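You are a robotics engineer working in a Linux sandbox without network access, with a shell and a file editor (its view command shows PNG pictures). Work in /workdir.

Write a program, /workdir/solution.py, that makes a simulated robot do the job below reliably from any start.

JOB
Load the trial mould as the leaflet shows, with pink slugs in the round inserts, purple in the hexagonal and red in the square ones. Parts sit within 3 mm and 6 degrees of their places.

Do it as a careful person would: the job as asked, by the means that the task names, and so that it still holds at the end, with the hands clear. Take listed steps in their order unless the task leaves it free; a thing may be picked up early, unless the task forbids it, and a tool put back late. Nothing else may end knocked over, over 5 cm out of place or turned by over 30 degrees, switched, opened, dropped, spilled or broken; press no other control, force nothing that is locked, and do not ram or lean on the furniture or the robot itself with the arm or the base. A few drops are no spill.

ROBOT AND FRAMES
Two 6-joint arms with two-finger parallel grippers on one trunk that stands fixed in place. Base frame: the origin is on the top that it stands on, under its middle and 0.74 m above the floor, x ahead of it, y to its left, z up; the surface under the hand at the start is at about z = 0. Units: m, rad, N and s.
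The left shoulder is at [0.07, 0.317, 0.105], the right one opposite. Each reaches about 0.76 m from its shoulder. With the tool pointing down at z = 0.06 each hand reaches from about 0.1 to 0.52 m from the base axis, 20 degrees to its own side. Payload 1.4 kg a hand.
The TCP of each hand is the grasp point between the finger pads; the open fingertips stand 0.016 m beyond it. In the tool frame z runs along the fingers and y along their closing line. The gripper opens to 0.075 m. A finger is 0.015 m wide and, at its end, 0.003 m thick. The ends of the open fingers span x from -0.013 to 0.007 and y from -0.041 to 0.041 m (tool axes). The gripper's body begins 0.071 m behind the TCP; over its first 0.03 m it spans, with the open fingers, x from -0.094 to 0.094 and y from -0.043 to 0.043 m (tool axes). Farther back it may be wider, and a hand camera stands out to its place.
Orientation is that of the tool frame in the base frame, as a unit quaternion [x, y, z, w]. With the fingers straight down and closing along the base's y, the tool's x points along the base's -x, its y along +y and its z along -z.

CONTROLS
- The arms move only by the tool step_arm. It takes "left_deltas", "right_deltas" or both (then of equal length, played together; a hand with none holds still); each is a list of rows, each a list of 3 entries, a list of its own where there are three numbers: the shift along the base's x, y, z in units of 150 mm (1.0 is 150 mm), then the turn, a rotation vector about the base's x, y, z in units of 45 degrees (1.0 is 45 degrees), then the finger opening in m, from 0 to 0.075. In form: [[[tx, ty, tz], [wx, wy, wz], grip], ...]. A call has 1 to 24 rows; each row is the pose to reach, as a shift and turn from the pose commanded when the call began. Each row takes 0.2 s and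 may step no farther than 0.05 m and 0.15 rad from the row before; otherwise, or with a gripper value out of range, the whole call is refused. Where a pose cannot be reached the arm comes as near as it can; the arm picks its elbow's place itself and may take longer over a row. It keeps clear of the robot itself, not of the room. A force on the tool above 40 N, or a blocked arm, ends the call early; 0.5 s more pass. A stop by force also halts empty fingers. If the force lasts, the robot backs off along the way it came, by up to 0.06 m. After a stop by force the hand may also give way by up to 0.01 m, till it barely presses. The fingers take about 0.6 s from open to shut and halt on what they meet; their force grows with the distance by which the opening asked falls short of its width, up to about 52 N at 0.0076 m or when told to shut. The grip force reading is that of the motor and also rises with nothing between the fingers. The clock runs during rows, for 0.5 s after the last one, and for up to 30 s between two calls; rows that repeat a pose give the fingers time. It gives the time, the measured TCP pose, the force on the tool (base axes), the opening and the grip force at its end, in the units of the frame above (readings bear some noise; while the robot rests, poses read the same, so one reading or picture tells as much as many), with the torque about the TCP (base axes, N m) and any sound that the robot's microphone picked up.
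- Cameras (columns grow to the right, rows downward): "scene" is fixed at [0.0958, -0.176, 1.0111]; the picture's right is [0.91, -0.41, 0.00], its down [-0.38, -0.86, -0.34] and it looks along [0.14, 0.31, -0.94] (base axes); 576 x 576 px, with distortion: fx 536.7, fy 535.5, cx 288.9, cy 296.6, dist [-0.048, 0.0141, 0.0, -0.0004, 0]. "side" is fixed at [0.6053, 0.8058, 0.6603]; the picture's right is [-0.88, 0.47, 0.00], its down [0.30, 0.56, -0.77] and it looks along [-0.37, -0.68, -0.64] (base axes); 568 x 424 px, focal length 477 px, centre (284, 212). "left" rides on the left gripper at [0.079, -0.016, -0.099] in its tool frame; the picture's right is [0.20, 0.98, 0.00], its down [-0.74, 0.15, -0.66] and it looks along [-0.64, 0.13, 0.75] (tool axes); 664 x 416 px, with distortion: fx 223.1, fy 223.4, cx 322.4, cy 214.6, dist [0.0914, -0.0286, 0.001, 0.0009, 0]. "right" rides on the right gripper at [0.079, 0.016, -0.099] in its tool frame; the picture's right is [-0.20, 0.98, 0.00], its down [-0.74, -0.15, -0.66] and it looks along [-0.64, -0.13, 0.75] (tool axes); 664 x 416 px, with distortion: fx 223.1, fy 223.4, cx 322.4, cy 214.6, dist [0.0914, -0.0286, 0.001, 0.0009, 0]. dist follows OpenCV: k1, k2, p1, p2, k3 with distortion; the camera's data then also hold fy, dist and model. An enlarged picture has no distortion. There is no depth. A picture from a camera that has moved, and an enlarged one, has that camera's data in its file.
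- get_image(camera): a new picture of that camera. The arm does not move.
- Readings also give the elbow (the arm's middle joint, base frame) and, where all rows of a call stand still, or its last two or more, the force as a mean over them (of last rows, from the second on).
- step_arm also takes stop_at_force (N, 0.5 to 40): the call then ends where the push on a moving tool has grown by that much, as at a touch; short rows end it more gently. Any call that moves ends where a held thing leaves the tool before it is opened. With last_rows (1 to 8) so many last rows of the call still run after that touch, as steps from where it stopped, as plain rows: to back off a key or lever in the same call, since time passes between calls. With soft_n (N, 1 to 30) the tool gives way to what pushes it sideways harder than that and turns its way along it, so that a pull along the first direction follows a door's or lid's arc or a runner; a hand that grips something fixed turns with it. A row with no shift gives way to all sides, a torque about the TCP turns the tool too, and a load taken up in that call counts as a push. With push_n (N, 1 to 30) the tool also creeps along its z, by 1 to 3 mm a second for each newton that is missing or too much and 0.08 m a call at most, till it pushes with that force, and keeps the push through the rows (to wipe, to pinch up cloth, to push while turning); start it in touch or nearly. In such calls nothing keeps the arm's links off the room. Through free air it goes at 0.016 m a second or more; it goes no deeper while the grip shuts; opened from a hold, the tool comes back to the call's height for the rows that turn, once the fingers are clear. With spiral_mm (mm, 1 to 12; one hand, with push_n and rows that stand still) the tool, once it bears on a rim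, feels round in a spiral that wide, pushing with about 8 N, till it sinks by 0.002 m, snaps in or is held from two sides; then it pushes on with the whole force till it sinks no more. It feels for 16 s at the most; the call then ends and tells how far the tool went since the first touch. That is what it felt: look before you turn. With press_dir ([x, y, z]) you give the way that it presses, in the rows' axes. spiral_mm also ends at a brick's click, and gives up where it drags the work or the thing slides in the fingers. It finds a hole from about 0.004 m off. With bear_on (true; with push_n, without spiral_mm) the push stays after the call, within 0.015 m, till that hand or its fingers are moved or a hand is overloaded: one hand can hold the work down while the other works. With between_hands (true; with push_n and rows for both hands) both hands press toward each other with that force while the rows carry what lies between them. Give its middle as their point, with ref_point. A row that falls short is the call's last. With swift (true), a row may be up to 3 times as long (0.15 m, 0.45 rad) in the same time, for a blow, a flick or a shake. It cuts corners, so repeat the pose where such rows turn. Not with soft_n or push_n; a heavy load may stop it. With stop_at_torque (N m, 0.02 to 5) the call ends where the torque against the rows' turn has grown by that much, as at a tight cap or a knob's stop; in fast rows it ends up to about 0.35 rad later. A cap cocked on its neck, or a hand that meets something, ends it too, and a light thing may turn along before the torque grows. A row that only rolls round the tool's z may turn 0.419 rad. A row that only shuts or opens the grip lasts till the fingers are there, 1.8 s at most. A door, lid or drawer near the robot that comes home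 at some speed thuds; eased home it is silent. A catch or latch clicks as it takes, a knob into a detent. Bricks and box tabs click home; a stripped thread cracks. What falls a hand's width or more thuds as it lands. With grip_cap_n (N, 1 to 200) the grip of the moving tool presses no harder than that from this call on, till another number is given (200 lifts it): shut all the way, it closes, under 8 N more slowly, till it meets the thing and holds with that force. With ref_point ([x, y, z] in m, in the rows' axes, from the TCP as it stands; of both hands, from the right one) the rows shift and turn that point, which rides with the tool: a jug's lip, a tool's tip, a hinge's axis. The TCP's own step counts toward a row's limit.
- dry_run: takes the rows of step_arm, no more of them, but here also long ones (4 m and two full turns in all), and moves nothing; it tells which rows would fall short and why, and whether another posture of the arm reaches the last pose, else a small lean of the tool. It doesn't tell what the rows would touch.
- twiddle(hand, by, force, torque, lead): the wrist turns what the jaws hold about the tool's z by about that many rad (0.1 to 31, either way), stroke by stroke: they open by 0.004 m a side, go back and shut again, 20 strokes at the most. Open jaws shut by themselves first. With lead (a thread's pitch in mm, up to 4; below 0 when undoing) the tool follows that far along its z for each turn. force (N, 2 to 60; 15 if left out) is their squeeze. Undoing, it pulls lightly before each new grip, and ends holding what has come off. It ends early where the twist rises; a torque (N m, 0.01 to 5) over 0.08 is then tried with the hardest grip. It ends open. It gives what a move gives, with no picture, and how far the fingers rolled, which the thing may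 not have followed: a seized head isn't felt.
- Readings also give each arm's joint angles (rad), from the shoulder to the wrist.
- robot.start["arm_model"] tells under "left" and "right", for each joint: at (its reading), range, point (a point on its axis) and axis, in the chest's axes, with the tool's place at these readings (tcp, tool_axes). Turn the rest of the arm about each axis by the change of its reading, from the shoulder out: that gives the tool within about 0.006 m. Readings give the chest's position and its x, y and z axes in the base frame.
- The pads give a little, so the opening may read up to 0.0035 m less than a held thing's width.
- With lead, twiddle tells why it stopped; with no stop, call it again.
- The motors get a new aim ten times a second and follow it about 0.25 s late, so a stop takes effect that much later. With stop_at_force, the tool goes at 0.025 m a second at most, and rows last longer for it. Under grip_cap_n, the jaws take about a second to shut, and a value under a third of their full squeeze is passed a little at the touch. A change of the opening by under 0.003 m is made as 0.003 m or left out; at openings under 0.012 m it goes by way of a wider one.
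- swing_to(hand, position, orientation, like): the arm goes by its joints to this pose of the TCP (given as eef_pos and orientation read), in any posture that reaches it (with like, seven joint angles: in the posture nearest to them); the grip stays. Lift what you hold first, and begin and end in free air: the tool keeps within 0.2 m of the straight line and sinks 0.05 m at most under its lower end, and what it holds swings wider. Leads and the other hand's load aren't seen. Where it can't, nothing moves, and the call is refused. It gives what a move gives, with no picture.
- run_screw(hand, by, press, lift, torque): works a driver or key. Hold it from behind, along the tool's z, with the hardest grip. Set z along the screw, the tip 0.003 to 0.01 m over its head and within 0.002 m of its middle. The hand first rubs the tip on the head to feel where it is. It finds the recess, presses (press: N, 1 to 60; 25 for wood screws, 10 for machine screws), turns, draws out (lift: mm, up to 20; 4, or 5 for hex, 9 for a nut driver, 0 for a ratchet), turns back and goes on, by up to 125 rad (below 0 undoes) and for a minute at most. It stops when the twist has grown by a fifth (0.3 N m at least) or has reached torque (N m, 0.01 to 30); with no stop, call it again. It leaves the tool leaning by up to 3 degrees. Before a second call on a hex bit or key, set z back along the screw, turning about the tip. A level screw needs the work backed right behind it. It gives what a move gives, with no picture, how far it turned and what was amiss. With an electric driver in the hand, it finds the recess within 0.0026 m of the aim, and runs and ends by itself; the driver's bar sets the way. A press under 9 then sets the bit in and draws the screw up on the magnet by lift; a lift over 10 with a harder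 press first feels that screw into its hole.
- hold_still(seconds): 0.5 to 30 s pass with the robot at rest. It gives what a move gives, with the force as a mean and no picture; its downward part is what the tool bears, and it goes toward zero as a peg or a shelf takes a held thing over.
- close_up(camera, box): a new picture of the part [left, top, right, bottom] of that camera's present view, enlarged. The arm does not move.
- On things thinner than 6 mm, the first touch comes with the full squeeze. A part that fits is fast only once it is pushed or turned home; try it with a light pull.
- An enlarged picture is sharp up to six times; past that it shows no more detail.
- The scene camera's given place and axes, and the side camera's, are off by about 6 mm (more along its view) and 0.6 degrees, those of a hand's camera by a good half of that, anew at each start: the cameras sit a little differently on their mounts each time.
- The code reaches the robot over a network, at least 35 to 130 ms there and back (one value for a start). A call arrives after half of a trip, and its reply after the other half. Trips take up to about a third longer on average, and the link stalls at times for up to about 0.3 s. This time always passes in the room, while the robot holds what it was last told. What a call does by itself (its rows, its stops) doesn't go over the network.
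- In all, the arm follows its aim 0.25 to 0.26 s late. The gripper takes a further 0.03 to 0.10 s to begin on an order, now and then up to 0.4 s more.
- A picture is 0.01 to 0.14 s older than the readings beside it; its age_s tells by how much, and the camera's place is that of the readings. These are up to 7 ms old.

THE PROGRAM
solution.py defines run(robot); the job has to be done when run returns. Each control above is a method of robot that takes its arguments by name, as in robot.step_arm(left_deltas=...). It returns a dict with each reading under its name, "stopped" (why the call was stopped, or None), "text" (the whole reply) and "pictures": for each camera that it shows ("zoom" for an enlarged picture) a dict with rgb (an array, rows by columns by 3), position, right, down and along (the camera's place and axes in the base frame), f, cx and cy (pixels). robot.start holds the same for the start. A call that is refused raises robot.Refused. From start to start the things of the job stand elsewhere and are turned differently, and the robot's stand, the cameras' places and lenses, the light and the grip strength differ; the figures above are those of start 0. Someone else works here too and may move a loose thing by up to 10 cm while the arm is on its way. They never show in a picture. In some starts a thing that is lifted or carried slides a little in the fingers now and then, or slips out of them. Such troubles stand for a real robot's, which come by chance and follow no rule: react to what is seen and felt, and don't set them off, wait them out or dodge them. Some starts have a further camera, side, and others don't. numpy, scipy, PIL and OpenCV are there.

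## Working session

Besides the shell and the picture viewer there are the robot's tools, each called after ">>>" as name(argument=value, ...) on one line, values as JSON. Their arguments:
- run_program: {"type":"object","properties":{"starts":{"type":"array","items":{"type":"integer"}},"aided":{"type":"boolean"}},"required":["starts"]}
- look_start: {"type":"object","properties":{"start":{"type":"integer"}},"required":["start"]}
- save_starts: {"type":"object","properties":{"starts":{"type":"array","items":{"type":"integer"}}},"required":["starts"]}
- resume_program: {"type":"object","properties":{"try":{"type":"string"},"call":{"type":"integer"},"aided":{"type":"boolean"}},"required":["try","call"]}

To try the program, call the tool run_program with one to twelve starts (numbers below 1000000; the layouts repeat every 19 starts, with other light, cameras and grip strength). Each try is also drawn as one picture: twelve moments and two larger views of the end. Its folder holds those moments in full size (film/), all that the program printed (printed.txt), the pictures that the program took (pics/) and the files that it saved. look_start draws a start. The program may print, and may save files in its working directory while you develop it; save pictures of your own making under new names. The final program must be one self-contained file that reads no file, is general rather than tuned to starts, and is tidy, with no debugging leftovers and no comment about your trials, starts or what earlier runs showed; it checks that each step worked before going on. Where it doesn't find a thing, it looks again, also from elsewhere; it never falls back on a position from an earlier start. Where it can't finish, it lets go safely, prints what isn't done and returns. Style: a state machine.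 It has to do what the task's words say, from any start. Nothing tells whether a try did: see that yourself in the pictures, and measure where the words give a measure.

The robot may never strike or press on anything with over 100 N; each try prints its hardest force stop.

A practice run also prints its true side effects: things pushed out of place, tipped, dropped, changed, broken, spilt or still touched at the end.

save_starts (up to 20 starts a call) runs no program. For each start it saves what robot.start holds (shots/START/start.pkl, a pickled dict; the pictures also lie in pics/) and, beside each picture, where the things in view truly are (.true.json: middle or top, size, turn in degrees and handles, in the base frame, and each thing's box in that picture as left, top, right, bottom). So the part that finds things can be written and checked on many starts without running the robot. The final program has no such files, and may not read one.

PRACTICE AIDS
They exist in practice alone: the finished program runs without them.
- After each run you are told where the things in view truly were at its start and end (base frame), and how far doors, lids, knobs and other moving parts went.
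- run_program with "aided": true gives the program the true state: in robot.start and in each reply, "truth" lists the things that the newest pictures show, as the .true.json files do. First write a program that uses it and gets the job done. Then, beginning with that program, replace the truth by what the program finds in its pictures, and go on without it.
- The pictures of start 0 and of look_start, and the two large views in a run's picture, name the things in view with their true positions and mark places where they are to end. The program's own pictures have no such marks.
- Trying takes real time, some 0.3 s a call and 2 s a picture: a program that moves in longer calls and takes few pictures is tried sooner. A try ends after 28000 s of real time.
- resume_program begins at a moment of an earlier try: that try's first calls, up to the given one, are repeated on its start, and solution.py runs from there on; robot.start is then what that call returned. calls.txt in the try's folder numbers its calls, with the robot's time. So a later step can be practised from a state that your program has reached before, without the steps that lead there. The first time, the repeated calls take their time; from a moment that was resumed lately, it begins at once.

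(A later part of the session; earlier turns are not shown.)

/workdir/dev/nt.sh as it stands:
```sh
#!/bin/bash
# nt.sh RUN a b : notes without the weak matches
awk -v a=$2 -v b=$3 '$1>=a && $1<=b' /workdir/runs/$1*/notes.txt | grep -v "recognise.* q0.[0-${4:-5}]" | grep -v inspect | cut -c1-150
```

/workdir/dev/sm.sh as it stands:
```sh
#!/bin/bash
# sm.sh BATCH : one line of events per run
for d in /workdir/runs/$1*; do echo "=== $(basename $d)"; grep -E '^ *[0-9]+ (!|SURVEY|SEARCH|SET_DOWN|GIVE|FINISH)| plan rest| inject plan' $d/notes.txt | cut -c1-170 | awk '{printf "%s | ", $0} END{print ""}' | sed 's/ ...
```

>>> run_program(starts=[132,133,141,148,136,138,139,142,143,144], aided=true)

```text
start 132: the program ran to its end; ended at 710 s after 600 calls; force stops 0; side effects: none; picture: runs/022_start132/film.png
truly, at the start (base frame, m): mould base middle [0.245, -0.35, 0.014], turned -89.0 degrees; round insert middle [0.211, -0.202, 0.014], turned -112.0 degrees; silicone slug middle [0.111, -0.639, 0.015], turned -103.0 degrees; hexagonal insert middle [0.171, -0.027, 0.014], turned -36.0 degrees; round insert middle [0.302, -0.027, 0.014], turned -103.0 degrees; silicone slug middle [0.172, -0.598, 0.015], turned -103.0 degrees; silicone slug middle [0.135, -0.534, 0.015], turned -103.0 degrees; square insert middle [0.277, -0.135, 0.014], turned -66.0 degrees; silicone slug middle [0.159, -0.651, 0.015], turned -103.0 degrees; square insert middle [0.16, -0.103, 0.014], turned -117.0 degrees; silicone slug middle [0.123, -0.587, 0.015], turned -103.0 degrees; guide pin middle [0.406, -0.136, 0.041], turned -77.0 degrees; hexagonal insert middle [0.335, -0.162, 0.014], turned -97.0 degrees; guide pin middle [0.417, -0.183, 0.041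], turned -77.0 degrees; guide pin middle [0.427, -0.23, 0.041], turned -77.0 degrees; guide pin middle [0.438, -0.277, 0.041], turned -77.0 degrees
truly, at the end (base frame, m): mould base middle [0.245, -0.35, 0.014], turned -89.0 degrees; round insert middle [0.217, -0.3, 0.028], turned -154.0 degrees; silicone slug middle [0.273, -0.299, 0.041], turned -14.0 degrees; hexagonal insert middle [0.217, -0.35, 0.028], turned -149.0 degrees; round insert middle [0.272, -0.299, 0.028], turned -141.0 degrees; silicone slug middle [0.273, -0.348, 0.041], turned -45.0 degrees; silicone slug middle [0.217, -0.35, 0.041], turned -77.0 degrees; square insert middle [0.274, -0.399, 0.028], turned -89.0 degrees; silicone slug middle [0.274, -0.399, 0.041], turned -57.0 degrees; square insert middle [0.218, -0.4, 0.028], turned -179.0 degrees; silicone slug middle [0.217, -0.4, 0.041], turned -58.0 degrees; guide pin middle [0.296, -0.435, 0.041], turned -123.0 degrees; hexagonal insert middle [0.273, -0.349, 0.028], turned -89.0 degrees; guide pin middle [0.196, -0.436, 0.041], turned -140.0 degrees; guide pin middle [0.194, -0.264, 0.041], turned -121.0 degrees; guide pin middle [0.294, -0.263, 0.041], turned -76.0 degrees
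600 calls, 905 s, 1 remarks
210 ! CHECK: the square insert is not in its place

start 133: the program ran to its end; ended at 631 s after 556 calls; force stops 0; side effects: none; picture: runs/022_start133/film.png
truly, at the start (base frame, m): mould base middle [0.304, 0.218, 0.014], turned -87.0 degrees; round insert middle [0.139, 0.253, 0.014], turned -104.0 degrees; silicone slug middle [0.205, -0.109, 0.015], turned -121.0 degrees; hexagonal insert middle [0.283, 0.517, 0.014], turned -56.0 degrees; round insert middle [0.22, 0.415, 0.014], turned -70.0 degrees; silicone slug middle [0.276, -0.089, 0.015], turned -121.0 degrees; silicone slug middle [0.261, -0.016, 0.015], turned -121.0 degrees; square insert middle [0.324, 0.446, 0.014], turned -72.0 degrees; silicone slug middle [0.248, -0.135, 0.015], turned -121.0 degrees; square insert middle [0.176, 0.347, 0.014], turned -82.0 degrees; silicone slug middle [0.233, -0.062, 0.015], turned -121.0 degrees; guide pin middle [0.462, 0.448, 0.041], turned -92.0 degrees; hexagonal insert middle [0.198, 0.229, 0.014], turned -120.0 degrees; guide pin middle [0.46, 0.4, 0.041], turned -92.0 degrees; guide pin middle [0.458, 0.352, 0.041], turned -92.0 degrees; guide pin middle [0.456, 0.304, 0.041], turned -92.0 degrees
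truly, at the end (base frame, m): mould base middle [0.304, 0.218, 0.014], turned -87.0 degrees; round insert middle [0.33, 0.269, 0.028], turned 139.0 degrees; silicone slug middle [0.275, 0.266, 0.041], turned -73.0 degrees; hexagonal insert middle [0.333, 0.22, 0.028], turned -87.0 degrees; round insert middle [0.274, 0.267, 0.028], turned -111.0 degrees; silicone slug middle [0.332, 0.22, 0.041], turned -75.0 degrees; silicone slug middle [0.277, 0.218, 0.041], turned -72.0 degrees; square insert middle [0.335, 0.17, 0.028], turned -87.0 degrees; silicone slug middle [0.279, 0.168, 0.041], turned -38.0 degrees; square insert middle [0.279, 0.167, 0.028], turned -177.0 degrees; silicone slug middle [0.335, 0.17, 0.041], turned -89.0 degrees; guide pin middle [0.259, 0.13, 0.041], turned -135.0 degrees; hexagonal insert middle [0.277, 0.217, 0.028], turned -147.0 degrees; guide pin middle [0.35, 0.306, 0.041], turned -104.0 degrees; guide pin middle [0.359, 0.135, 0.041], turned -106.0 degrees; guide pin middle [0.25, 0.301, 0.041], turned -26.0 degrees
556 calls, 826 s, 0 remarks

start 141: the program ran to its end; ended at 667 s after 603 calls; force stops 0; side effects: none; picture: runs/022_start141/film.png
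truly, at the start (base frame, m): mould base middle [0.238, 0.362, 0.014], turned -93.0 degrees; round insert middle [0.259, 0.567, 0.014], turned -78.0 degrees; silicone slug middle [0.12, 0.041, 0.015], turned -83.0 degrees; hexagonal insert middle [0.075, 0.637, 0.014], turned -42.0 degrees; round insert middle [0.289, 0.689, 0.014], turned -79.0 degrees; silicone slug middle [0.163, 0.1, 0.015], turned -83.0 degrees; silicone slug middle [0.107, 0.148, 0.015], turned -83.0 degrees; square insert middle [0.148, 0.499, 0.014], turned -87.0 degrees; silicone slug middle [0.17, 0.047, 0.015], turned -83.0 degrees; square insert middle [0.072, 0.495, 0.014], turned -122.0 degrees; silicone slug middle [0.113, 0.094, 0.015], turned -83.0 degrees; guide pin middle [0.448, 0.631, 0.041], turned -101.0 degrees; hexagonal insert middle [0.295, 0.512, 0.014], turned -102.0 degrees; guide pin middle [0.439, 0.584, 0.041], turned -101.0 degrees; guide pin middle [0.43, 0.537, 0.041], turned -101.0 degrees; guide pin middle [0.421, 0.49, 0.041], turned -101.0 degrees
truly, at the end (base frame, m): mould base middle [0.238, 0.362, 0.014], turned -93.0 degrees; round insert middle [0.213, 0.413, 0.028], turned -95.0 degrees; silicone slug middle [0.268, 0.41, 0.041], turned 18.0 degrees; hexagonal insert middle [0.266, 0.36, 0.028], turned -153.0 degrees; round insert middle [0.269, 0.41, 0.028], turned -113.0 degrees; silicone slug middle [0.265, 0.36, 0.041], turned -12.0 degrees; silicone slug middle [0.21, 0.364, 0.041], turned 79.0 degrees; square insert middle [0.263, 0.31, 0.028], turned 176.0 degrees; silicone slug middle [0.262, 0.309, 0.041], turned -12.0 degrees; square insert middle [0.207, 0.314, 0.028], turned 177.0 degrees; silicone slug middle [0.207, 0.314, 0.041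], turned 33.0 degrees; guide pin middle [0.283, 0.273, 0.041], turned -104.0 degrees; hexagonal insert middle [0.21, 0.363, 0.028], turned -93.0 degrees; guide pin middle [0.292, 0.445, 0.041], turned -97.0 degrees; guide pin middle [0.193, 0.451, 0.041], turned -87.0 degrees; guide pin middle [0.183, 0.279, 0.041], turned -78.0 degrees
603 calls, 895 s, 0 remarks

start 148: the program ran to its end; ended at 666 s after 597 calls; force stops 0; side effects: none; picture: runs/022_start148/film.png
truly, at the start (base frame, m): mould base middle [0.281, 0.412, 0.014], turned -78.0 degrees; round insert middle [0.154, 0.511, 0.014], turned -89.0 degrees; silicone slug middle [0.156, 0.122, 0.015], turned -88.0 degrees; hexagonal insert middle [0.335, 0.711, 0.014], turned -64.0 degrees; round insert middle [0.308, 0.65, 0.014], turned -116.0 degrees; silicone slug middle [0.205, 0.178, 0.015], turned -88.0 degrees; silicone slug middle [0.153, 0.23, 0.015], turned -88.0 degrees; square insert middle [0.371, 0.655, 0.014], turned -93.0 degrees; silicone slug middle [0.206, 0.124, 0.015], turned -88.0 degrees; square insert middle [0.176, 0.61, 0.014], turned -100.0 degrees; silicone slug middle [0.155, 0.176, 0.015], turned -88.0 degrees; guide pin middle [0.486, 0.709, 0.041], turned -103.0 degrees; hexagonal insert middle [0.313, 0.562, 0.014], turned -91.0 degrees; guide pin middle [0.475, 0.662, 0.041], turned -103.0 degrees; guide pin middle [0.463, 0.615, 0.041], turned -103.0 degrees; guide pin middle [0.452, 0.568, 0.041], turned -103.0 degrees
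truly, at the end (base frame, m): mould base middle [0.281, 0.412, 0.014], turned -78.0 degrees; round insert middle [0.299, 0.466, 0.028], turned -130.0 degrees; silicone slug middle [0.243, 0.455, 0.041], turned 15.0 degrees; hexagonal insert middle [0.309, 0.417, 0.028], turned -78.0 degrees; round insert middle [0.243, 0.455, 0.028], turned -129.0 degrees; silicone slug middle [0.309, 0.416, 0.041], turned -32.0 degrees; silicone slug middle [0.254, 0.405, 0.041], turned -17.0 degrees; square insert middle [0.319, 0.368, 0.028], turned -168.0 degrees; silicone slug middle [0.318, 0.369, 0.041], turned -19.0 degrees; square insert middle [0.264, 0.358, 0.028], turned -169.0 degrees; silicone slug middle [0.263, 0.358, 0.041], turned -61.0 degrees; guide pin middle [0.348, 0.337, 0.041], turned -87.0 degrees; hexagonal insert middle [0.254, 0.406, 0.028], turned -138.0 degrees; guide pin middle [0.215, 0.486, 0.041], turned -41.0 degrees; guide pin middle [0.313, 0.506, 0.041], turned -119.0 degrees; guide pin middle [0.25, 0.318, 0.041], turned -93.0 degrees
597 calls, 864 s, 0 remarks

start 136: the program ran to its end; ended at 850 s after 740 calls; force stops 0; side effects: none; picture: runs/022_start136/film.png
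truly, at the start (base frame, m): mould base middle [0.213, -0.347, 0.014], turned -77.0 degrees; round insert middle [0.113, -0.199, 0.014], turned -78.0 degrees; silicone slug middle [0.158, -0.634, 0.015], turned -101.0 degrees; round insert middle [0.182, -0.124, 0.014], turned -128.0 degrees; silicone slug middle [0.217, -0.591, 0.015], turned -101.0 degrees; silicone slug middle [0.179, -0.528, 0.015], turned -101.0 degrees; square insert middle [0.339, -0.115, 0.014], turned -56.0 degrees; silicone slug middle [0.207, -0.644, 0.015], turned -101.0 degrees; square insert middle [0.25, -0.107, 0.014], turned -123.0 degrees; silicone slug middle [0.168, -0.581, 0.015], turned -101.0 degrees; guide pin middle [0.448, -0.028, 0.041], turned -100.0 degrees; hexagonal insert middle [0.32, -0.201, 0.014], turned -94.0 degrees; guide pin middle [0.439, -0.075, 0.041], turned -100.0 degrees; guide pin middle [0.431, -0.123, 0.041], turned -100.0 degrees; guide pin middle [0.422, -0.17, 0.041], turned -100.0 degrees; silicone slug middle [0.228, -0.538, 0.015], turned -101.0 degrees
truly, at the end (base frame, m): mould base middle [0.213, -0.347, 0.014], turned -77.0 degrees; round insert middle [0.175, -0.305, 0.028], turned -137.0 degrees; silicone slug middle [0.229, -0.292, 0.041], turned -45.0 degrees; hexagonal insert middle [0.186, -0.354, 0.028], turned 163.0 degrees; round insert middle [0.229, -0.293, 0.028], turned 157.0 degrees; silicone slug middle [0.242, -0.341, 0.041], turned -64.0 degrees; silicone slug middle [0.187, -0.355, 0.041], turned -104.0 degrees; square insert middle [0.252, -0.389, 0.028], turned -76.0 degrees; silicone slug middle [0.251, -0.39, 0.041], turned -75.0 degrees; square insert middle [0.198, -0.403, 0.028], turned 103.0 degrees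; silicone slug middle [0.199, -0.403, 0.041], turned -74.0 degrees; guide pin middle [0.242, -0.252, 0.041], turned -131.0 degrees; hexagonal insert middle [0.241, -0.341, 0.028], turned -77.0 degrees; guide pin middle [0.282, -0.42, 0.041], turned 170.0 degrees; guide pin middle [0.185, -0.443, 0.041], turned -133.0 degrees; guide pin middle [0.145, -0.275, 0.041], turned 105.0 degrees
740 calls, 1047 s, 3 remarks
564 ! ALIGN: the mould is not where it was
610 ! ALIGN: the mould is not where it was
656 ! ALIGN: the mould is not where it was

start 138: the program ran to its end; ended at 703 s after 591 calls; force stops 0; side effects: none; picture: runs/022_start138/film.png
truly, at the start (base frame, m): mould base middle [0.217, -0.353, 0.014], turned -107.0 degrees; round insert middle [0.199, -0.19, 0.014], turned -103.0 degrees; silicone slug middle [0.137, -0.665, 0.015], turned -111.0 degrees; hexagonal insert middle [0.191, -0.051, 0.014], turned -46.0 degrees; round insert middle [0.267, -0.055, 0.014], turned -85.0 degrees; silicone slug middle [0.203, -0.633, 0.015], turned -111.0 degrees; silicone slug middle [0.176, -0.564, 0.015], turned -111.0 degrees; square insert middle [0.282, -0.133, 0.014], turned -79.0 degrees; silicone slug middle [0.184, -0.683, 0.015], turned -111.0 degrees; square insert middle [0.109, -0.163, 0.014], turned -82.0 degrees; silicone slug middle [0.156, -0.615, 0.015], turned -111.0 degrees; guide pin middle [0.453, -0.171, 0.041], turned -106.0 degrees; hexagonal insert middle [0.278, -0.19, 0.014], turned -83.0 degrees; guide pin middle [0.439, -0.217, 0.041], turned -106.0 degrees; guide pin middle [0.425, -0.263, 0.041], turned -106.0 degrees; guide pin middle [0.412, -0.309, 0.041], turned -106.0 degrees
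truly, at the end (base frame, m): mould base middle [0.217, -0.353, 0.014], turned -107.0 degrees; round insert middle [0.205, -0.297, 0.028], turned -164.0 degrees; silicone slug middle [0.258, -0.314, 0.041], turned -38.0 degrees; hexagonal insert middle [0.244, -0.361, 0.028], turned -107.0 degrees; round insert middle [0.258, -0.313, 0.028], turned -138.0 degrees; silicone slug middle [0.244, -0.361, 0.041], turned -70.0 degrees; silicone slug middle [0.19, -0.345, 0.041], turned -97.0 degrees; square insert middle [0.229, -0.409, 0.028], turned -107.0 degrees; silicone slug middle [0.228, -0.409, 0.041], turned -78.0 degrees; square insert middle [0.176, -0.392, 0.028], turned 163.0 degrees; silicone slug middle [0.175, -0.393, 0.041], turned -110.0 degrees; guide pin middle [0.239, -0.45, 0.041], turned -158.0 degrees; hexagonal insert middle [0.19, -0.345, 0.028], turned -167.0 degrees; guide pin middle [0.29, -0.285, 0.041], turned -116.0 degrees; guide pin middle [0.194, -0.256, 0.041], turned -129.0 degrees; guide pin middle [0.144, -0.42, 0.041], turned 165.0 degrees
591 calls, 917 s, 1 remarks
211 ! PICK: the round insert is not where it was

start 139: the program ran to its end; ended at 712 s after 628 calls; force stops 0; side effects: none; picture: runs/022_start139/film.png
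truly, at the start (base frame, m): mould base middle [0.23, -0.365, 0.014], turned -91.0 degrees; round insert middle [0.197, -0.141, 0.014], turned -100.0 degrees; silicone slug middle [0.167, -0.644, 0.015], turned -115.0 degrees; hexagonal insert middle [0.067, -0.105, 0.014], turned -103.0 degrees; round insert middle [0.263, -0.056, 0.014], turned -104.0 degrees; silicone slug middle [0.235, -0.616, 0.015], turned -115.0 degrees; silicone slug middle [0.212, -0.546, 0.015], turned -115.0 degrees; square insert middle [0.305, -0.129, 0.014], turned -52.0 degrees; silicone slug middle [0.212, -0.665, 0.015], turned -115.0 degrees; square insert middle [0.123, -0.098, 0.014], turned -124.0 degrees; silicone slug middle [0.189, -0.595, 0.015], turned -115.0 degrees; guide pin middle [0.442, -0.009, 0.041], turned -101.0 degrees; hexagonal insert middle [0.401, -0.32, 0.014], turned -61.0 degrees; guide pin middle [0.433, -0.056, 0.041], turned -101.0 degrees; guide pin middle [0.424, -0.103, 0.041], turned -101.0 degrees; guide pin middle [0.415, -0.15, 0.041], turned -101.0 degrees
truly, at the end (base frame, m): mould base middle [0.23, -0.365, 0.014], turned -91.0 degrees; round insert middle [0.203, -0.315, 0.028], turned 168.0 degrees; silicone slug middle [0.259, -0.315, 0.041], turned -42.0 degrees; hexagonal insert middle [0.202, -0.365, 0.028], turned 89.0 degrees; round insert middle [0.258, -0.316, 0.028], turned -162.0 degrees; silicone slug middle [0.259, -0.365, 0.041], turned -73.0 degrees; silicone slug middle [0.202, -0.364, 0.041], turned -116.0 degrees; square insert middle [0.257, -0.415, 0.028], turned -91.0 degrees; silicone slug middle [0.257, -0.416, 0.041], turned -74.0 degrees; square insert middle [0.201, -0.414, 0.028], turned 179.0 degrees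; silicone slug middle [0.201, -0.414, 0.041], turned -100.0 degrees; guide pin middle [0.278, -0.452, 0.041], turned 168.0 degrees; hexagonal insert middle [0.258, -0.366, 0.028], turned -31.0 degrees; guide pin middle [0.282, -0.28, 0.041], turned -133.0 degrees; guide pin middle [0.178, -0.45, 0.041], turned 155.0 degrees; guide pin middle [0.181, -0.278, 0.041], turned -148.0 degrees
628 calls, 931 s, 0 remarks

start 142: the program ran to its end; ended at 659 s after 580 calls; force stops 0; side effects: none; picture: runs/022_start142/film.png
truly, at the start (base frame, m): mould base middle [0.222, -0.339, 0.014], turned -103.0 degrees; round insert middle [0.195, -0.184, 0.014], turned -113.0 degrees; silicone slug middle [0.166, -0.654, 0.015], turned -77.0 degrees; hexagonal insert middle [0.151, -0.045, 0.014], turned -90.0 degrees; round insert middle [0.334, -0.012, 0.014], turned -64.0 degrees; silicone slug middle [0.202, -0.59, 0.015], turned -77.0 degrees; silicone slug middle [0.141, -0.548, 0.015], turned -77.0 degrees; square insert middle [0.339, -0.212, 0.014], turned -99.0 degrees; silicone slug middle [0.215, -0.642, 0.015], turned -77.0 degrees; square insert middle [0.32, -0.118, 0.014], turned -96.0 degrees; silicone slug middle [0.154, -0.601, 0.015], turned -77.0 degrees; guide pin middle [0.458, -0.095, 0.041], turned -96.0 degrees; hexagonal insert middle [0.28, -0.191, 0.014], turned -87.0 degrees; guide pin middle [0.453, -0.142, 0.041], turned -96.0 degrees; guide pin middle [0.447, -0.19, 0.041], turned -96.0 degrees; guide pin middle [0.442, -0.238, 0.041], turned -96.0 degrees
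truly, at the end (base frame, m): mould base middle [0.222, -0.339, 0.014], turned -103.0 degrees; round insert middle [0.206, -0.285, 0.028], turned -158.0 degrees; silicone slug middle [0.26, -0.297, 0.041], turned -3.0 degrees; hexagonal insert middle [0.249, -0.346, 0.028], turned -162.0 degrees; round insert middle [0.26, -0.297, 0.028], turned -106.0 degrees; silicone slug middle [0.249, -0.346, 0.041], turned -31.0 degrees; silicone slug middle [0.193, -0.333, 0.041], turned -48.0 degrees; square insert middle [0.183, -0.382, 0.028], turned 167.0 degrees; silicone slug middle [0.237, -0.395, 0.041], turned -47.0 degrees; square insert middle [0.238, -0.394, 0.028], turned -103.0 degrees; silicone slug middle [0.182, -0.382, 0.041], turned -67.0 degrees; guide pin middle [0.289, -0.266, 0.041], turned -94.0 degrees; hexagonal insert middle [0.194, -0.333, 0.028], turned -43.0 degrees; guide pin middle [0.252, -0.434, 0.041], turned -142.0 degrees; guide pin middle [0.192, -0.244, 0.041], turned -127.0 degrees; guide pin middle [0.154, -0.412, 0.041], turned 171.0 degrees
580 calls, 873 s, 0 remarks

start 143: the program ran to its end; ended at 678 s after 581 calls; force stops 0; side effects: none; picture: runs/022_start143/film.png
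truly, at the start (base frame, m): mould base middle [0.222, -0.349, 0.014], turned -92.0 degrees; round insert middle [0.211, -0.205, 0.014], turned -73.0 degrees; silicone slug middle [0.132, -0.655, 0.015], turned -82.0 degrees; hexagonal insert middle [0.13, -0.049, 0.014], turned -70.0 degrees; round insert middle [0.262, -0.042, 0.014], turned -109.0 degrees; silicone slug middle [0.174, -0.595, 0.015], turned -82.0 degrees; silicone slug middle [0.117, -0.548, 0.015], turned -82.0 degrees; square insert middle [0.253, -0.123, 0.014], turned -79.0 degrees; silicone slug middle [0.181, -0.649, 0.015], turned -82.0 degrees; square insert middle [0.15, -0.212, 0.014], turned -89.0 degrees; silicone slug middle [0.124, -0.602, 0.015], turned -82.0 degrees; guide pin middle [0.432, -0.038, 0.041], turned -112.0 degrees; hexagonal insert middle [0.279, -0.216, 0.014], turned -89.0 degrees; guide pin middle [0.414, -0.082, 0.041], turned -112.0 degrees; guide pin middle [0.396, -0.127, 0.041], turned -112.0 degrees; guide pin middle [0.378, -0.172, 0.041], turned -112.0 degrees
truly, at the end (base frame, m): mould base middle [0.222, -0.349, 0.014], turned -92.0 degrees; round insert middle [0.196, -0.298, 0.028], turned -128.0 degrees; silicone slug middle [0.252, -0.301, 0.041], turned -14.0 degrees; hexagonal insert middle [0.25, -0.351, 0.028], turned 148.0 degrees; round insert middle [0.252, -0.3, 0.028], turned -178.0 degrees; silicone slug middle [0.25, -0.351, 0.041], turned -39.0 degrees; silicone slug middle [0.195, -0.348, 0.041], turned -69.0 degrees; square insert middle [0.248, -0.4, 0.028], turned -92.0 degrees; silicone slug middle [0.248, -0.401, 0.041], turned -40.0 degrees; square insert middle [0.192, -0.398, 0.028], turned 178.0 degrees; silicone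 slug middle [0.192, -0.398, 0.041], turned -71.0 degrees; guide pin middle [0.268, -0.437, 0.041], turned -171.0 degrees; hexagonal insert middle [0.194, -0.348, 0.028], turned -152.0 degrees; guide pin middle [0.275, -0.265, 0.041], turned -145.0 degrees; guide pin middle [0.168, -0.433, 0.041], turned 130.0 degrees; guide pin middle [0.175, -0.261, 0.041], turned -160.0 degrees
581 calls, 882 s, 0 remarks

start 144: the program ran to its end; ended at 793 s after 656 calls; force stops 0; side effects: none; picture: runs/022_start144/film.png
truly, at the start (base frame, m): mould base middle [0.215, -0.36, 0.014], turned -84.0 degrees; round insert middle [0.179, -0.152, 0.014], turned -66.0 degrees; silicone slug middle [0.128, -0.666, 0.015], turned -87.0 degrees; hexagonal insert middle [0.115, -0.047, 0.014], turned -107.0 degrees; round insert middle [0.266, -0.017, 0.014], turned -64.0 degrees; silicone slug middle [0.176, -0.609, 0.015], turned -87.0 degrees; silicone slug middle [0.123, -0.558, 0.015], turned -87.0 degrees; square insert middle [0.273, -0.117, 0.014], turned -90.0 degrees; silicone slug middle [0.178, -0.663, 0.015], turned -87.0 degrees; square insert middle [0.124, -0.118, 0.014], turned -73.0 degrees; silicone slug middle [0.126, -0.612, 0.015], turned -87.0 degrees; guide pin middle [0.394, -0.05, 0.041], turned -103.0 degrees; hexagonal insert middle [0.367, -0.315, 0.014], turned -103.0 degrees; guide pin middle [0.383, -0.097, 0.041], turned -103.0 degrees; guide pin middle [0.372, -0.144, 0.041], turned -103.0 degrees; guide pin middle [0.362, -0.191, 0.041], turned -103.0 degrees
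truly, at the end (base frame, m): mould base middle [0.215, -0.36, 0.014], turned -84.0 degrees; round insert middle [0.182, -0.313, 0.028], turned 176.0 degrees; silicone slug middle [0.237, -0.307, 0.041], turned -51.0 degrees; hexagonal insert middle [0.187, -0.364, 0.028], turned 36.0 degrees; round insert middle [0.238, -0.307, 0.028], turned -164.0 degrees; silicone slug middle [0.243, -0.358, 0.041], turned -63.0 degrees; silicone slug middle [0.186, -0.364, 0.041], turned -81.0 degrees; square insert middle [0.249, -0.406, 0.028], turned -84.0 degrees; silicone slug middle [0.25, -0.406, 0.041], turned -36.0 degrees; square insert middle [0.193, -0.413, 0.028], turned -83.0 degrees; silicone slug middle [0.193, -0.414, 0.041], turned -93.0 degrees; guide pin middle [0.274, -0.44, 0.041], turned 170.0 degrees; hexagonal insert middle [0.243, -0.357, 0.028], turned -144.0 degrees; guide pin middle [0.256, -0.269, 0.041], turned -145.0 degrees; guide pin middle [0.175, -0.451, 0.041], turned 142.0 degrees; guide pin middle [0.156, -0.28, 0.041], turned 149.0 degrees
656 calls, 993 s, 2 remarks
236 ! CARRY: the square insert cannot be made out in the fingers
237 ! RECOVER: the square insert has left the fingers
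```

```bash
cd /workdir && dev/sm.sh 022 && for d in runs/022*; do echo $d; grep -E "check (lid|thermo)|inspect (lid|thermo)" $d/notes.txt | tail -4; done
```

```text
=== 022_start132
 26 SURVEY t=30 | 210 ! CHECK: the square insert is not in its place | 599 FINISH thermometer t=904 | 
=== 022_start133
 26 SURVEY t=24 | 555 FINISH thermometer t=824 | 
=== 022_start136
 26 SURVEY t=25 | 564 ! ALIGN: the mould is not where it was | 565 SET_DOWN lid t=870 | 610 ! ALIGN: the mould is not where it was | 611 SET_DOWN lid t=918 | 656 ! ALIGN: the mould is not where it was | 657 SET_DOWN lid t=967 | 739 FINISH thermometer t=1045 | 
=== 022_start138
 26 SURVEY t=25 | 211 ! PICK: the round insert is not where it was | 226 SEARCH round insert t=495 | 590 FINISH thermometer t=915 | 
=== 022_start139
 26 SURVEY t=30 | 412 SURVEY t=650 | 627 FINISH thermometer t=929 | 
=== 022_start141
 26 SURVEY t=31 | 602 FINISH thermometer t=893 | 
=== 022_start142
 26 SURVEY t=26 | 579 FINISH thermometer t=872 | 
=== 022_start143
 26 SURVEY t=36 | 580 FINISH thermometer t=881 | 
=== 022_start144
 26 SURVEY t=32 | 236 ! CARRY: the square insert cannot be made out in the fingers | 237 ! RECOVER: the square insert has left the fingers | 253 SEARCH square insert t=544 | 271 SET_DOWN square insert t=592 | 655 FINISH thermometer t=992 | 
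=== 022_start148
 26 SURVEY t=37 | 596 FINISH thermometer t=863 | 
runs/022_start132
571  check lid q0.91 s0.62 c0.00 at(256 -354 53.2|0.1) d(-0.3 0.1 0.0|0.1 -0.1)
595  check thermometer q0.77 s0.87 c0.00 at(256 -354 67.0|0.5) d(0.0 1.5 0.0|0.5 0.6)
598  inspect lid q0.76 s0.75 c0.95 at(255 -354 53.2|0.2) d(-0.2 -0.0 0.2|0.2 -0.1)
599  inspect thermometer q0.85 s0.92 c0.92 at(254 -354 67.3|0.5) d(-0.5 -0.0 0.3|0.5 0.2)
runs/022_start133
527  check lid q0.92 s0.66 c0.00 at(324 219 53.4|0.2) d(0.2 -0.6 0.3|0.2 0.0)
551  check thermometer q0.85 s0.83 c0.00 at(322 219 67.2|0.4) d(-0.8 1.3 -0.1|0.4 0.5)
554  inspect lid q0.75 s0.77 c0.95 at(322 219 52.9|0.1) d(0.1 -0.1 0.0|0.2 0.0)
555  inspect thermometer q0.89 s0.93 c0.95 at(321 219 66.9|0.4) d(-0.5 0.1 0.1|0.3 0.2)
runs/022_start136
709  check lid q0.85 s0.70 c0.00 at(226 -353 53.3|0.1) d(-0.7 0.8 0.6|0.2 0.0)
735  check thermometer q0.88 s0.94 c0.00 at(226 -354 67.3|0.4) d(0.5 0.3 0.6|0.1 0.2)
738  inspect lid q0.81 s0.71 c0.96 at(225 -353 52.7|0.0) d(0.0 0.1 -0.2|0.3 -0.1)
739  inspect thermometer q0.89 s0.93 c0.92 at(225 -353 67.3|0.5) d(-0.1 -0.1 0.4|0.2 -0.0)
runs/022_start138
562  check lid q0.85 s0.77 c0.00 at(219 -356 53.0|0.1) d(0.1 -0.2 -0.1|0.1 -0.3)
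586  check thermometer q0.87 s0.93 c0.00 at(220 -355 67.0|0.2) d(0.4 0.7 0.4|0.1 -0.0)
589  inspect lid q0.76 s0.77 c0.94 at(218 -355 52.8|0.3) d(-0.1 -0.1 0.1|0.1 -0.1)
590  inspect thermometer q0.80 s0.86 c0.95 at(219 -354 66.8|0.7) d(0.1 0.2 0.0|0.4 -0.0)
runs/022_start139
602  check lid q0.91 s0.69 c0.00 at(222 -363 53.3|0.1) d(0.3 0.4 0.3|0.1 -0.1)
623  check thermometer q0.71 s0.85 c0.00 at(220 -362 66.5|2.0) d(-0.5 1.7 -0.6|1.8 -0.2)
626  inspect lid q0.78 s0.73 c0.95 at(220 -362 53.0|0.3) d(0.2 0.1 -0.2|0.2 -0.1)
627  inspect thermometer q0.91 s0.86 c0.90 at(220 -362 67.2|0.4) d(-0.3 -0.1 0.0|0.1 -0.1)
runs/022_start141
576  check lid q0.87 s0.72 c0.00 at(245 361 53.3|0.0) d(-0.1 -0.6 1.1|0.0 -0.0)
598  check thermometer q0.86 s0.94 c0.00 at(244 362 67.2|0.4) d(-0.8 0.6 0.3|0.1 -0.4)
601  inspect lid q0.69 s0.73 c0.96 at(244 361 52.8|0.5) d(0.1 -0.1 -0.1|0.1 -0.0)
602  inspect thermometer q0.84 s0.93 c0.92 at(243 361 67.1|0.6) d(-1.0 0.3 0.2|0.1 -0.2)
runs/022_start142
550  check lid q0.88 s0.72 c0.00 at(233 -338 53.2|0.1) d(0.1 0.3 0.2|0.2 -0.0)
575  check thermometer q0.87 s0.92 c0.00 at(233 -338 67.1|0.4) d(-0.3 -0.3 0.4|0.2 -0.7)
578  inspect lid q0.77 s0.76 c0.95 at(231 -339 52.6|0.4) d(-0.1 -0.1 0.0|0.1 -0.0)
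579  inspect thermometer q0.88 s0.92 c0.94 at(232 -339 67.0|0.5) d(0.6 -0.0 0.5|0.3 0.3)
runs/022_start143
552  check lid q0.83 s0.77 c0.00 at(210 -351 53.1|0.2) d(0.4 0.5 -0.0|0.2 -0.1)
576  check thermometer q0.71 s0.85 c0.00 at(211 -350 66.1|2.0) d(-0.0 1.2 -0.9|1.7 0.1)
579  inspect lid q0.77 s0.73 c0.95 at(211 -351 52.8|0.3) d(-0.2 -0.0 0.1|0.1 0.1)
580  inspect thermometer q0.90 s0.93 c0.96 at(211 -351 67.1|0.4) d(-0.3 0.1 0.5|0.2 -0.1)
runs/022_start144
628  check lid q0.84 s0.78 c0.00 at(203 -361 53.2|0.1) d(0.9 0.4 0.2|0.1 0.1)
651  check thermometer q0.68 s0.86 c0.00 at(202 -361 65.3|1.6) d(-0.6 -1.0 -1.7|1.3 -0.4)
654  inspect lid q0.86 s0.71 c0.96 at(202 -361 52.7|0.1) d(-0.0 0.0 -0.1|0.2 -0.0)
655  inspect thermometer q0.76 s0.86 c0.93 at(202 -360 66.6|1.1) d(-0.0 0.6 -0.2|1.0 -0.1)
runs/022_start148
565  check lid q0.84 s0.72 c0.00 at(273 406 53.5|0.1) d(-0.5 -0.2 0.3|0.2 -0.2)
592  check thermometer q0.88 s0.83 c0.00 at(273 406 67.3|0.1) d(0.7 -1.3 -0.0|0.1 0.1)
595  inspect lid q0.69 s0.75 c0.95 at(272 405 53.3|0.3) d(-0.0 -0.0 0.0|0.0 -0.1)
596  inspect thermometer q0.87 s0.93 c0.92 at(271 405 67.5|0.4) d(-0.6 0.2 0.2|0.3 -0.3)
```

```bash
cd /workdir && dev/nt.sh 022_start136 520 740
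```

```text
520  hold guide pin q0.73 s0.52 c0.00 at(155 -280 90.3|178.9) d(-0.0 0.0 0.1|0.0 0.0)
520  sight mould q0.67 s0.21 c0.00 at(223 -352 -0.2|0.7) d(0.3 -0.2 -0.2|0.7 -0.0)
520  miss 0.8516
523 INSERT guide pin t=828
524  left 1.2362 0.846 -1.0
526 CHECK guide pin t=832
527  check guide pin q0.76 s0.56 c0.00 at(155 -280 13.0|1.0) d(-0.2 -0.3 -0.1|0.3 -0.5)
527 CHOOSE  t=833
527 REVIEW  t=833
530  sight mould q0.62 s0.84 c0.00 at(225 -354 -0.2|0.7) d(1.8 -2.6 -0.2|0.7 -0.2)
549  sight mould q0.66 s0.84 c0.00 at(225 -353 0.1|0.4) d(0.3 1.0 0.3|0.3 0.3)
549 CHOOSE  t=853
551  plan seatings 0 15.0 15.0648
551 PICK lid t=854
553  pick lid q0.84 s0.64 c0.89 at(411 -597 2.4|0.5) d(-9.4 0.1 2.8|0.1 -0.8)
555  pick lid q0.77 s0.76 c0.84 at(410 -597 2.6|0.6) d(-1.0 -0.1 0.3|0.1 0.0)
559  grip lid 0.064
560 CARRY lid t=863
561  hold lid q0.77 s0.74 c0.00 at(412 -595 84.4|0.5) d(1.6 0.8 -1.0|0.1 0.1)
563 ALIGN lid t=867
564  hold lid q0.80 s0.74 c0.00 at(222 -355 91.0|0.2) d(0.0 -0.1 0.0|0.1 0.1)
564  sight mould q0.44 s0.08 c0.00 at(227 -354 0.2|0.0) d(2.2 -0.9 0.2|0.0 -0.3)
564 ! ALIGN: the mould is not where it was
564 RECOVER lid t=869
565 CARRY lid t=870
565 SET_DOWN lid t=870
571 CHECK lid t=878
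572  check lid q0.84 s0.72 c0.00 at(171 -30 5.7|1.6) d(-0.8 1.3 -0.5|0.9 -0.1)
572 CHOOSE  t=880
572 REVIEW  t=880
575  sight mould q0.64 s0.81 c0.00 at(225 -353 -0.5|0.4) d(-0.2 -0.0 -0.5|0.4 -0.2)
593  sight mould q0.66 s0.84 c0.00 at(225 -352 -0.1|0.6) d(-0.1 0.9 0.4|0.3 0.2)
594 CHOOSE  t=900
596  plan seatings 0 10.0 11.1029
596 PICK lid t=901
598  pick lid q0.78 s0.77 c0.91 at(171 -30 5.3|1.6) d(0.2 -0.3 -0.4|0.1 -0.2)
600  pick lid q0.75 s0.77 c0.89 at(172 -31 5.1|1.6) d(0.5 -0.7 -0.2|0.1 -0.1)
603  grip lid 0.064
604 CARRY lid t=909
605  hold lid q0.80 s0.74 c0.00 at(173 -31 86.1|1.3) d(0.7 -0.9 -0.2|0.2 -0.1)
607 ALIGN lid t=913
608  hold lid q0.81 s0.74 c0.00 at(225 -353 89.8|0.6) d(0.0 -0.0 -0.0|0.1 0.0)
608  sight mould q0.51 s0.08 c0.00 at(227 -354 -0.1|0.0) d(2.0 -2.0 -0.1|0.0 -0.6)
608  miss 5.6656
610  hold lid q0.82 s0.74 c0.00 at(226 -353 74.3|0.5) d(-0.0 0.0 -0.0|0.0 0.0)
610  sight mould q0.50 s0.08 c0.00 at(226 -355 -0.2|0.1) d(-0.2 -0.2 -0.2|0.1 -0.0)
610 ! ALIGN: the mould is not where it was
610 RECOVER lid t=917
611 CARRY lid t=918
611 SET_DOWN lid t=918
617 CHECK lid t=927
618  check lid q0.78 s0.76 c0.00 at(171 -33 5.9|1.6) d(-1.2 1.3 -0.9|0.8 0.1)
618 CHOOSE  t=929
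618 REVIEW  t=929
621  sight mould q0.64 s0.81 c0.00 at(225 -353 -0.6|0.4) d(-1.8 1.0 -0.6|0.4 0.3)
639  sight mould q0.66 s0.83 c0.00 at(225 -353 -0.0|0.5) d(-0.1 0.3 0.5|0.3 0.2)
641 CHOOSE  t=950
643  plan seatings 0 10.0 11.129
643 PICK lid t=950
645  pick lid q0.78 s0.78 c0.90 at(172 -33 5.4|1.6) d(0.4 0.1 -0.6|0.1 -0.1)
647  pick lid q0.74 s0.77 c0.88 at(171 -34 5.2|1.6) d(-0.4 -0.4 -0.1|0.1 0.1)
649  grip lid 0.064
650 CARRY lid t=958
651  hold lid q0.81 s0.74 c0.00 at(173 -34 87.5|1.3) d(0.9 -0.9 -0.2|0.2 -0.2)
653 ALIGN lid t=962
654  hold lid q0.81 s0.74 c0.00 at(225 -354 89.4|0.4) d(-0.0 -0.1 -0.0|0.1 0.0)
654  sight mould q0.51 s0.08 c0.00 at(227 -354 -0.3|0.1) d(2.0 -0.9 -0.3|0.1 -0.3)
654  miss 5.6068
656  hold lid q0.82 s0.74 c0.00 at(224 -353 74.4|0.4) d(-0.0 0.0 -0.0|0.0 0.0)
656  sight mould q0.49 s0.09 c0.00 at(227 -355 -0.4|0.1) d(0.2 -0.7 -0.4|0.1 -0.2)
656 ! ALIGN: the mould is not where it was
656 RECOVER lid t=966
657 CARRY lid t=967
657 SET_DOWN lid t=967
663 CHECK lid t=975
664  check lid q0.79 s0.76 c0.00 at(169 -34 5.4|1.6) d(-2.1 1.7 -1.1|1.0 0.3)
664 CHOOSE  t=977
664 REVIEW  t=977
667  sight mould q0.65 s0.81 c0.00 at(225 -353 -0.4|0.4) d(-2.2 0.6 -0.4|0.4 0.1)
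685  sight mould q0.66 s0.83 c0.00 at(225 -353 -0.1|0.5) d(-0.0 0.6 0.3|0.3 0.2)
687 CHOOSE  t=995
689  plan seatings 0 10.0 11.1218
689 PICK lid t=995
691  pick lid q0.78 s0.78 c0.90 at(170 -34 5.2|1.6) d(0.4 0.0 -0.2|0.1 -0.2)
693  pick lid q0.74 s0.76 c0.89 at(170 -35 5.2|1.6) d(-0.0 -0.5 0.0|0.1 0.1)
697  grip lid 0.064
698 CARRY lid t=1004
699  hold lid q0.81 s0.74 c0.00 at(169 -35 87.1|1.3) d(-0.6 -0.3 -0.1|0.2 0.2)
701 ALIGN lid t=1007
702  hold lid q0.81 s0.74 c0.00 at(224 -351 90.0|0.5) d(0.0 -0.1 -0.0|0.1 0.0)
702  sight mould q0.51 s0.09 c0.00 at(227 -354 -0.1|0.1) d(2.3 -1.4 -0.1|0.1 -0.4)
702  miss 6.5385
704  hold lid q0.82 s0.74 c0.00 at(226 -354 74.9|0.4) d(-0.0 -0.0 -0.0|0.0 0.0)
704  sight mould q0.51 s0.09 c0.00 at(227 -354 -0.3|0.1) d(0.0 -0.0 -0.3|0.1 0.1)
704  miss 1.6126
705 INSERT lid t=1011
706  left 1.6719 0.9637 -1.0
708 CHECK lid t=1016
709  check lid q0.85 s0.70 c0.00 at(226 -353 53.3|0.1) d(-0.7 0.8 0.6|0.2 0.0)
709 CHOOSE  t=1016
711  plan seatings 0 5.0 4.8869
711 PICK thermometer t=1017
713  pick thermometer q0.67 s0.77 c0.83 at(424 -234 7.8|2.4) d(-6.2 -2.3 -1.2|2.1 1.2)
715  pick thermometer q0.72 s0.87 c0.75 at(423 -233 8.7|1.6) d(-0.6 0.5 0.9|0.9 -0.5)
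720  grip thermometer 0.0371
721 CARRY thermometer t=1028
722  hold thermometer q0.89 s0.78 c0.00 at(425 -233 104.6|0.9) d(1.1 -0.3 0.3|1.6 0.1)
724 ALIGN thermometer t=1032
726  hold thermometer q0.87 s0.78 c0.00 at(226 -350 105.5|0.6) d(-0.1 -0.1 -0.0|0.2 0.1)
726  sight lid q0.81 s0.59 c0.00 at(226 -354 53.2|0.4) d(-1.0 0.1 0.2|0.4 -0.1)
726  miss 5.8651
729  hold thermometer q0.87 s0.78 c0.00 at(226 -356 92.0|0.6) d(-0.0 0.0 0.1|0.0 0.1)
729  sight lid q0.82 s0.55 c0.00 at(226 -354 52.6|0.3) d(-0.1 -0.3 -0.4|0.3 -0.0)
729  miss 1.7239
731 INSERT thermometer t=1037
732  left 1.3012 0.3477 -1.0
734 CHECK thermometer t=1041
735  check thermometer q0.88 s0.94 c0.00 at(226 -354 67.3|0.4) d(0.5 0.3 0.6|0.1 0.2)
735 CHOOSE  t=1042
735 REVIEW  t=1042
738  sight mould q0.68 s0.76 c0.00 at(225 -353 -0.1|0.3) d(-0.3 1.2 -0.1|0.3 0.2)
739 CHOOSE  t=1045
739 FINISH thermometer t=1045
```

```bash
cd /workdir && for d in runs/022* runs/015* runs/014*; do echo -n "$(basename $d): "; grep -A1 "hold lid" $d/notes.txt | grep "sight mould" | awk '{printf "%s/%s ", $4,$5} END{print ""}'; done; cat dev/show.py dev/viz.py dev/replay.py dev/cap.py dev/cases.py; python dev/show.py 022_start136 564 610
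```

```text
022_start132: q0.74/s0.12 q0.80/s0.09 
022_start133: q0.82/s0.08 q0.83/s0.07 
022_start136: q0.44/s0.08 q0.51/s0.08 q0.50/s0.08 q0.51/s0.08 q0.49/s0.09 q0.51/s0.09 q0.51/s0.09 
022_start138: q0.70/s0.12 q0.68/s0.12 
022_start139: q0.66/s0.09 q0.60/s0.08 
022_start141: q0.63/s0.10 q0.63/s0.10 
022_start142: q0.68/s0.11 q0.74/s0.11 
022_start143: q0.68/s0.11 q0.71/s0.10 
022_start144: q0.69/s0.14 q0.66/s0.13 
022_start148: q0.68/s0.09 q0.76/s0.09 
015_start114: q0.90/s0.07 q0.86/s0.08 q0.89/s0.06 q0.88/s0.07 
015_start115: q0.74/s0.08 q0.76/s0.07 
015_start116: q0.65/s0.07 q0.61/s0.07 
015_start117: 
015_start118: q0.81/s0.08 q0.83/s0.07 
015_start124: q0.73/s0.11 q0.72/s0.11 
015_start125: q0.69/s0.09 q0.73/s0.09 
015_start126: 
015_start127: q0.67/s0.10 q0.67/s0.10 
015_start128: q0.58/s0.07 q0.56/s0.07 
015_start130: q0.70/s0.07 q0.70/s0.07 
015_start131: q0.73/s0.13 q0.77/s0.11 
014_start100: q0.69/s0.11 q0.69/s0.10 q0.73/s0.10 q0.70/s0.10 q0.75/s0.10 q0.68/s0.09 
014_start101: q0.68/s0.09 
014_start102: q0.68/s0.10 q0.81/s0.08 
014_start103: q0.81/s0.07 q0.76/s0.08 
014_start104: q0.71/s0.11 q0.72/s0.11 
014_start110: q0.67/s0.10 q0.89/s0.09 
import sys,cv2; sys.path.insert(0,'/workdir/dev')
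from lg import *; from mont import mont
d,S,log=load(sys.argv[1]); F=files(d,log); ns=[min(F,key=lambda k:abs(k-int(a))) for a in sys.argv[2:]]
mont([cv2.imread(F[n]) for n in ns],min(3,len(ns)) if len(ns)!=4 else 2,'/workdir/pics/tmp.png',labels=ns,bgr=True)
import sys,pickle; sys.path.insert(0,'/workdir/dev')
from core import *
from mont import mont
np.set_printoptions(precision=2,suppress=True,linewidth=170)
def draw(view,items,up=1,crop=None):
    im=cv2.resize(view.rgb,None,fx=up,fy=up,interpolation=cv2.INTER_CUBIC)
    for it in items:
        shape,where=it[:2]
        o=Outline(view,shape,where,it[2] if len(it)>2 else ())
        if not len(o.pixels): continue
        d,c=o.match(view,max(1.5,0.4*MM*o.scale))
        for u,dd,cc in zip(o.pixels,d,c):
            cv2.circle(im,tuple(np.round(((u+.5)*up-.5)*16).astype(int)),8,(255,0,0) if abs(dd)<0.8 and cc>.4 else (0,80,255),-1,cv2.LINE_AA,4)
    return im
"""Replay a logged run through a solution module."""
import sys,cv2,importlib.util,pickle,numpy as np
sys.path.insert(0,'/workdir/dev')
from lg import load,files
class End(BaseException): pass
class Fake:
    class Refused(Exception): pass
    def __init__(s,run,upto=None):
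        s.d,s.start,s.calls=load(run); s.F=files(s.d,s.calls); s.log=[]; s.upto=upto or len(s.calls)
        for c,p in s.start['pictures'].items(): p['rgb']=cv2.imread(f'{s.d}/pics/000_{c}.png')[...,::-1].copy()
    def picture(s,n):
        p=dict(list(s.calls[n-1][2]['pictures'].values())[0]); p['rgb']=cv2.imread(s.F[n])[...,::-1].copy(); p['n']=n; return p
    def __getattr__(s,name):
        def f(**kw):
            n=len(s.log)+1
            if n>s.upto: raise End
            nm,_,r=s.calls[n-1]
            if nm!=name: print('DIVERGED at',n,nm,name); raise End
            s.log.append(None)
            if isinstance(r,str): raise s.Refused(r)
            if r.get('pictures'): r=dict(r,pictures={list(r['pictures'])[0]:s.picture(n)})
            return r
        return f
def module(path):
    sp=importlib.util.spec_from_file_location('sol',path); m=importlib.util.module_from_spec(sp); sys.modules['sol']=m; sp.loader.exec_module(m); return m
"""Replay runs and save every fit with its inputs: cases/RUN.pkl"""
import sys,os,io,contextlib; sys.path.insert(0,'/workdir/dev')
from replay import *
os.makedirs('/workdir/cases',exist_ok=True); os.chdir('/tmp')
for run in sys.argv[1:]:
    r=Fake(run,int(os.environ.get("UPTO",0))); m=module(r.d+'/solution.py'); out=[]; last={}
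    loc=m.locate
    def locate(views,shape,guesses,sigma,blocks=(),**kw):
        f=loc(views,shape,guesses,sigma,blocks,**kw)
        last.update(views=[(v.picture.get('n'),v.camera,v.blocks) for v in views],guesses=guesses,sigma=sigma,blocks=list(blocks),where=f.where,q=f.quality,seen=f.seen); return f
    m.locate=locate; L=[None]
    init=m.Loader.__init__
    def ini(s,robot): init(s,robot); L[0]=s
    m.Loader.__init__=ini
    def note(tag,*a):
        if len(a)==4 and isinstance(a[1],m.Fit):
            s=L[0]; out.append(dict(last,tag=tag,kind=a[0],n=len(r.log),state=sys._getframe(2).f_code.co_name,tool=s.hand.tool,width=s.hand.width,hold=s.hold,part=s.part and s.part.kind.name,
                things=[(t.kind.name,t.where,t.host is not None) for t in s.bench.things],truth=r.calls[len(r.log)-1][2].get('truth')))
    m.note=note
    with contextlib.redirect_stdout(io.StringIO()):
        try: m.run(r)
        except End: pass
    pickle.dump(out,open(f'/workdir/cases/{run}.pkl','wb')); print(run,len(out),len(r.log),len(r.calls))
from viz import *
from replay import Fake
import glob,os
K={k.name:k for k in KINDS}; _F={}
def fake(run):
    if run not in _F: _F[run]=Fake(run)
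    return _F[run]
def allcases(pat='*'):
    for f in sorted(glob.glob(f'/workdir/cases/{pat}.pkl')):
        E=pickle.load(open(f,'rb')); run=os.path.basename(f)[:-4]
        for i,e in enumerate(E): e['run']=run; e['next']=E[i+1] if i+1<len(E) else None; yield e
def views(e): return [View(fake(e['run']).picture(n),c,b) for n,c,b in e['views']]
```

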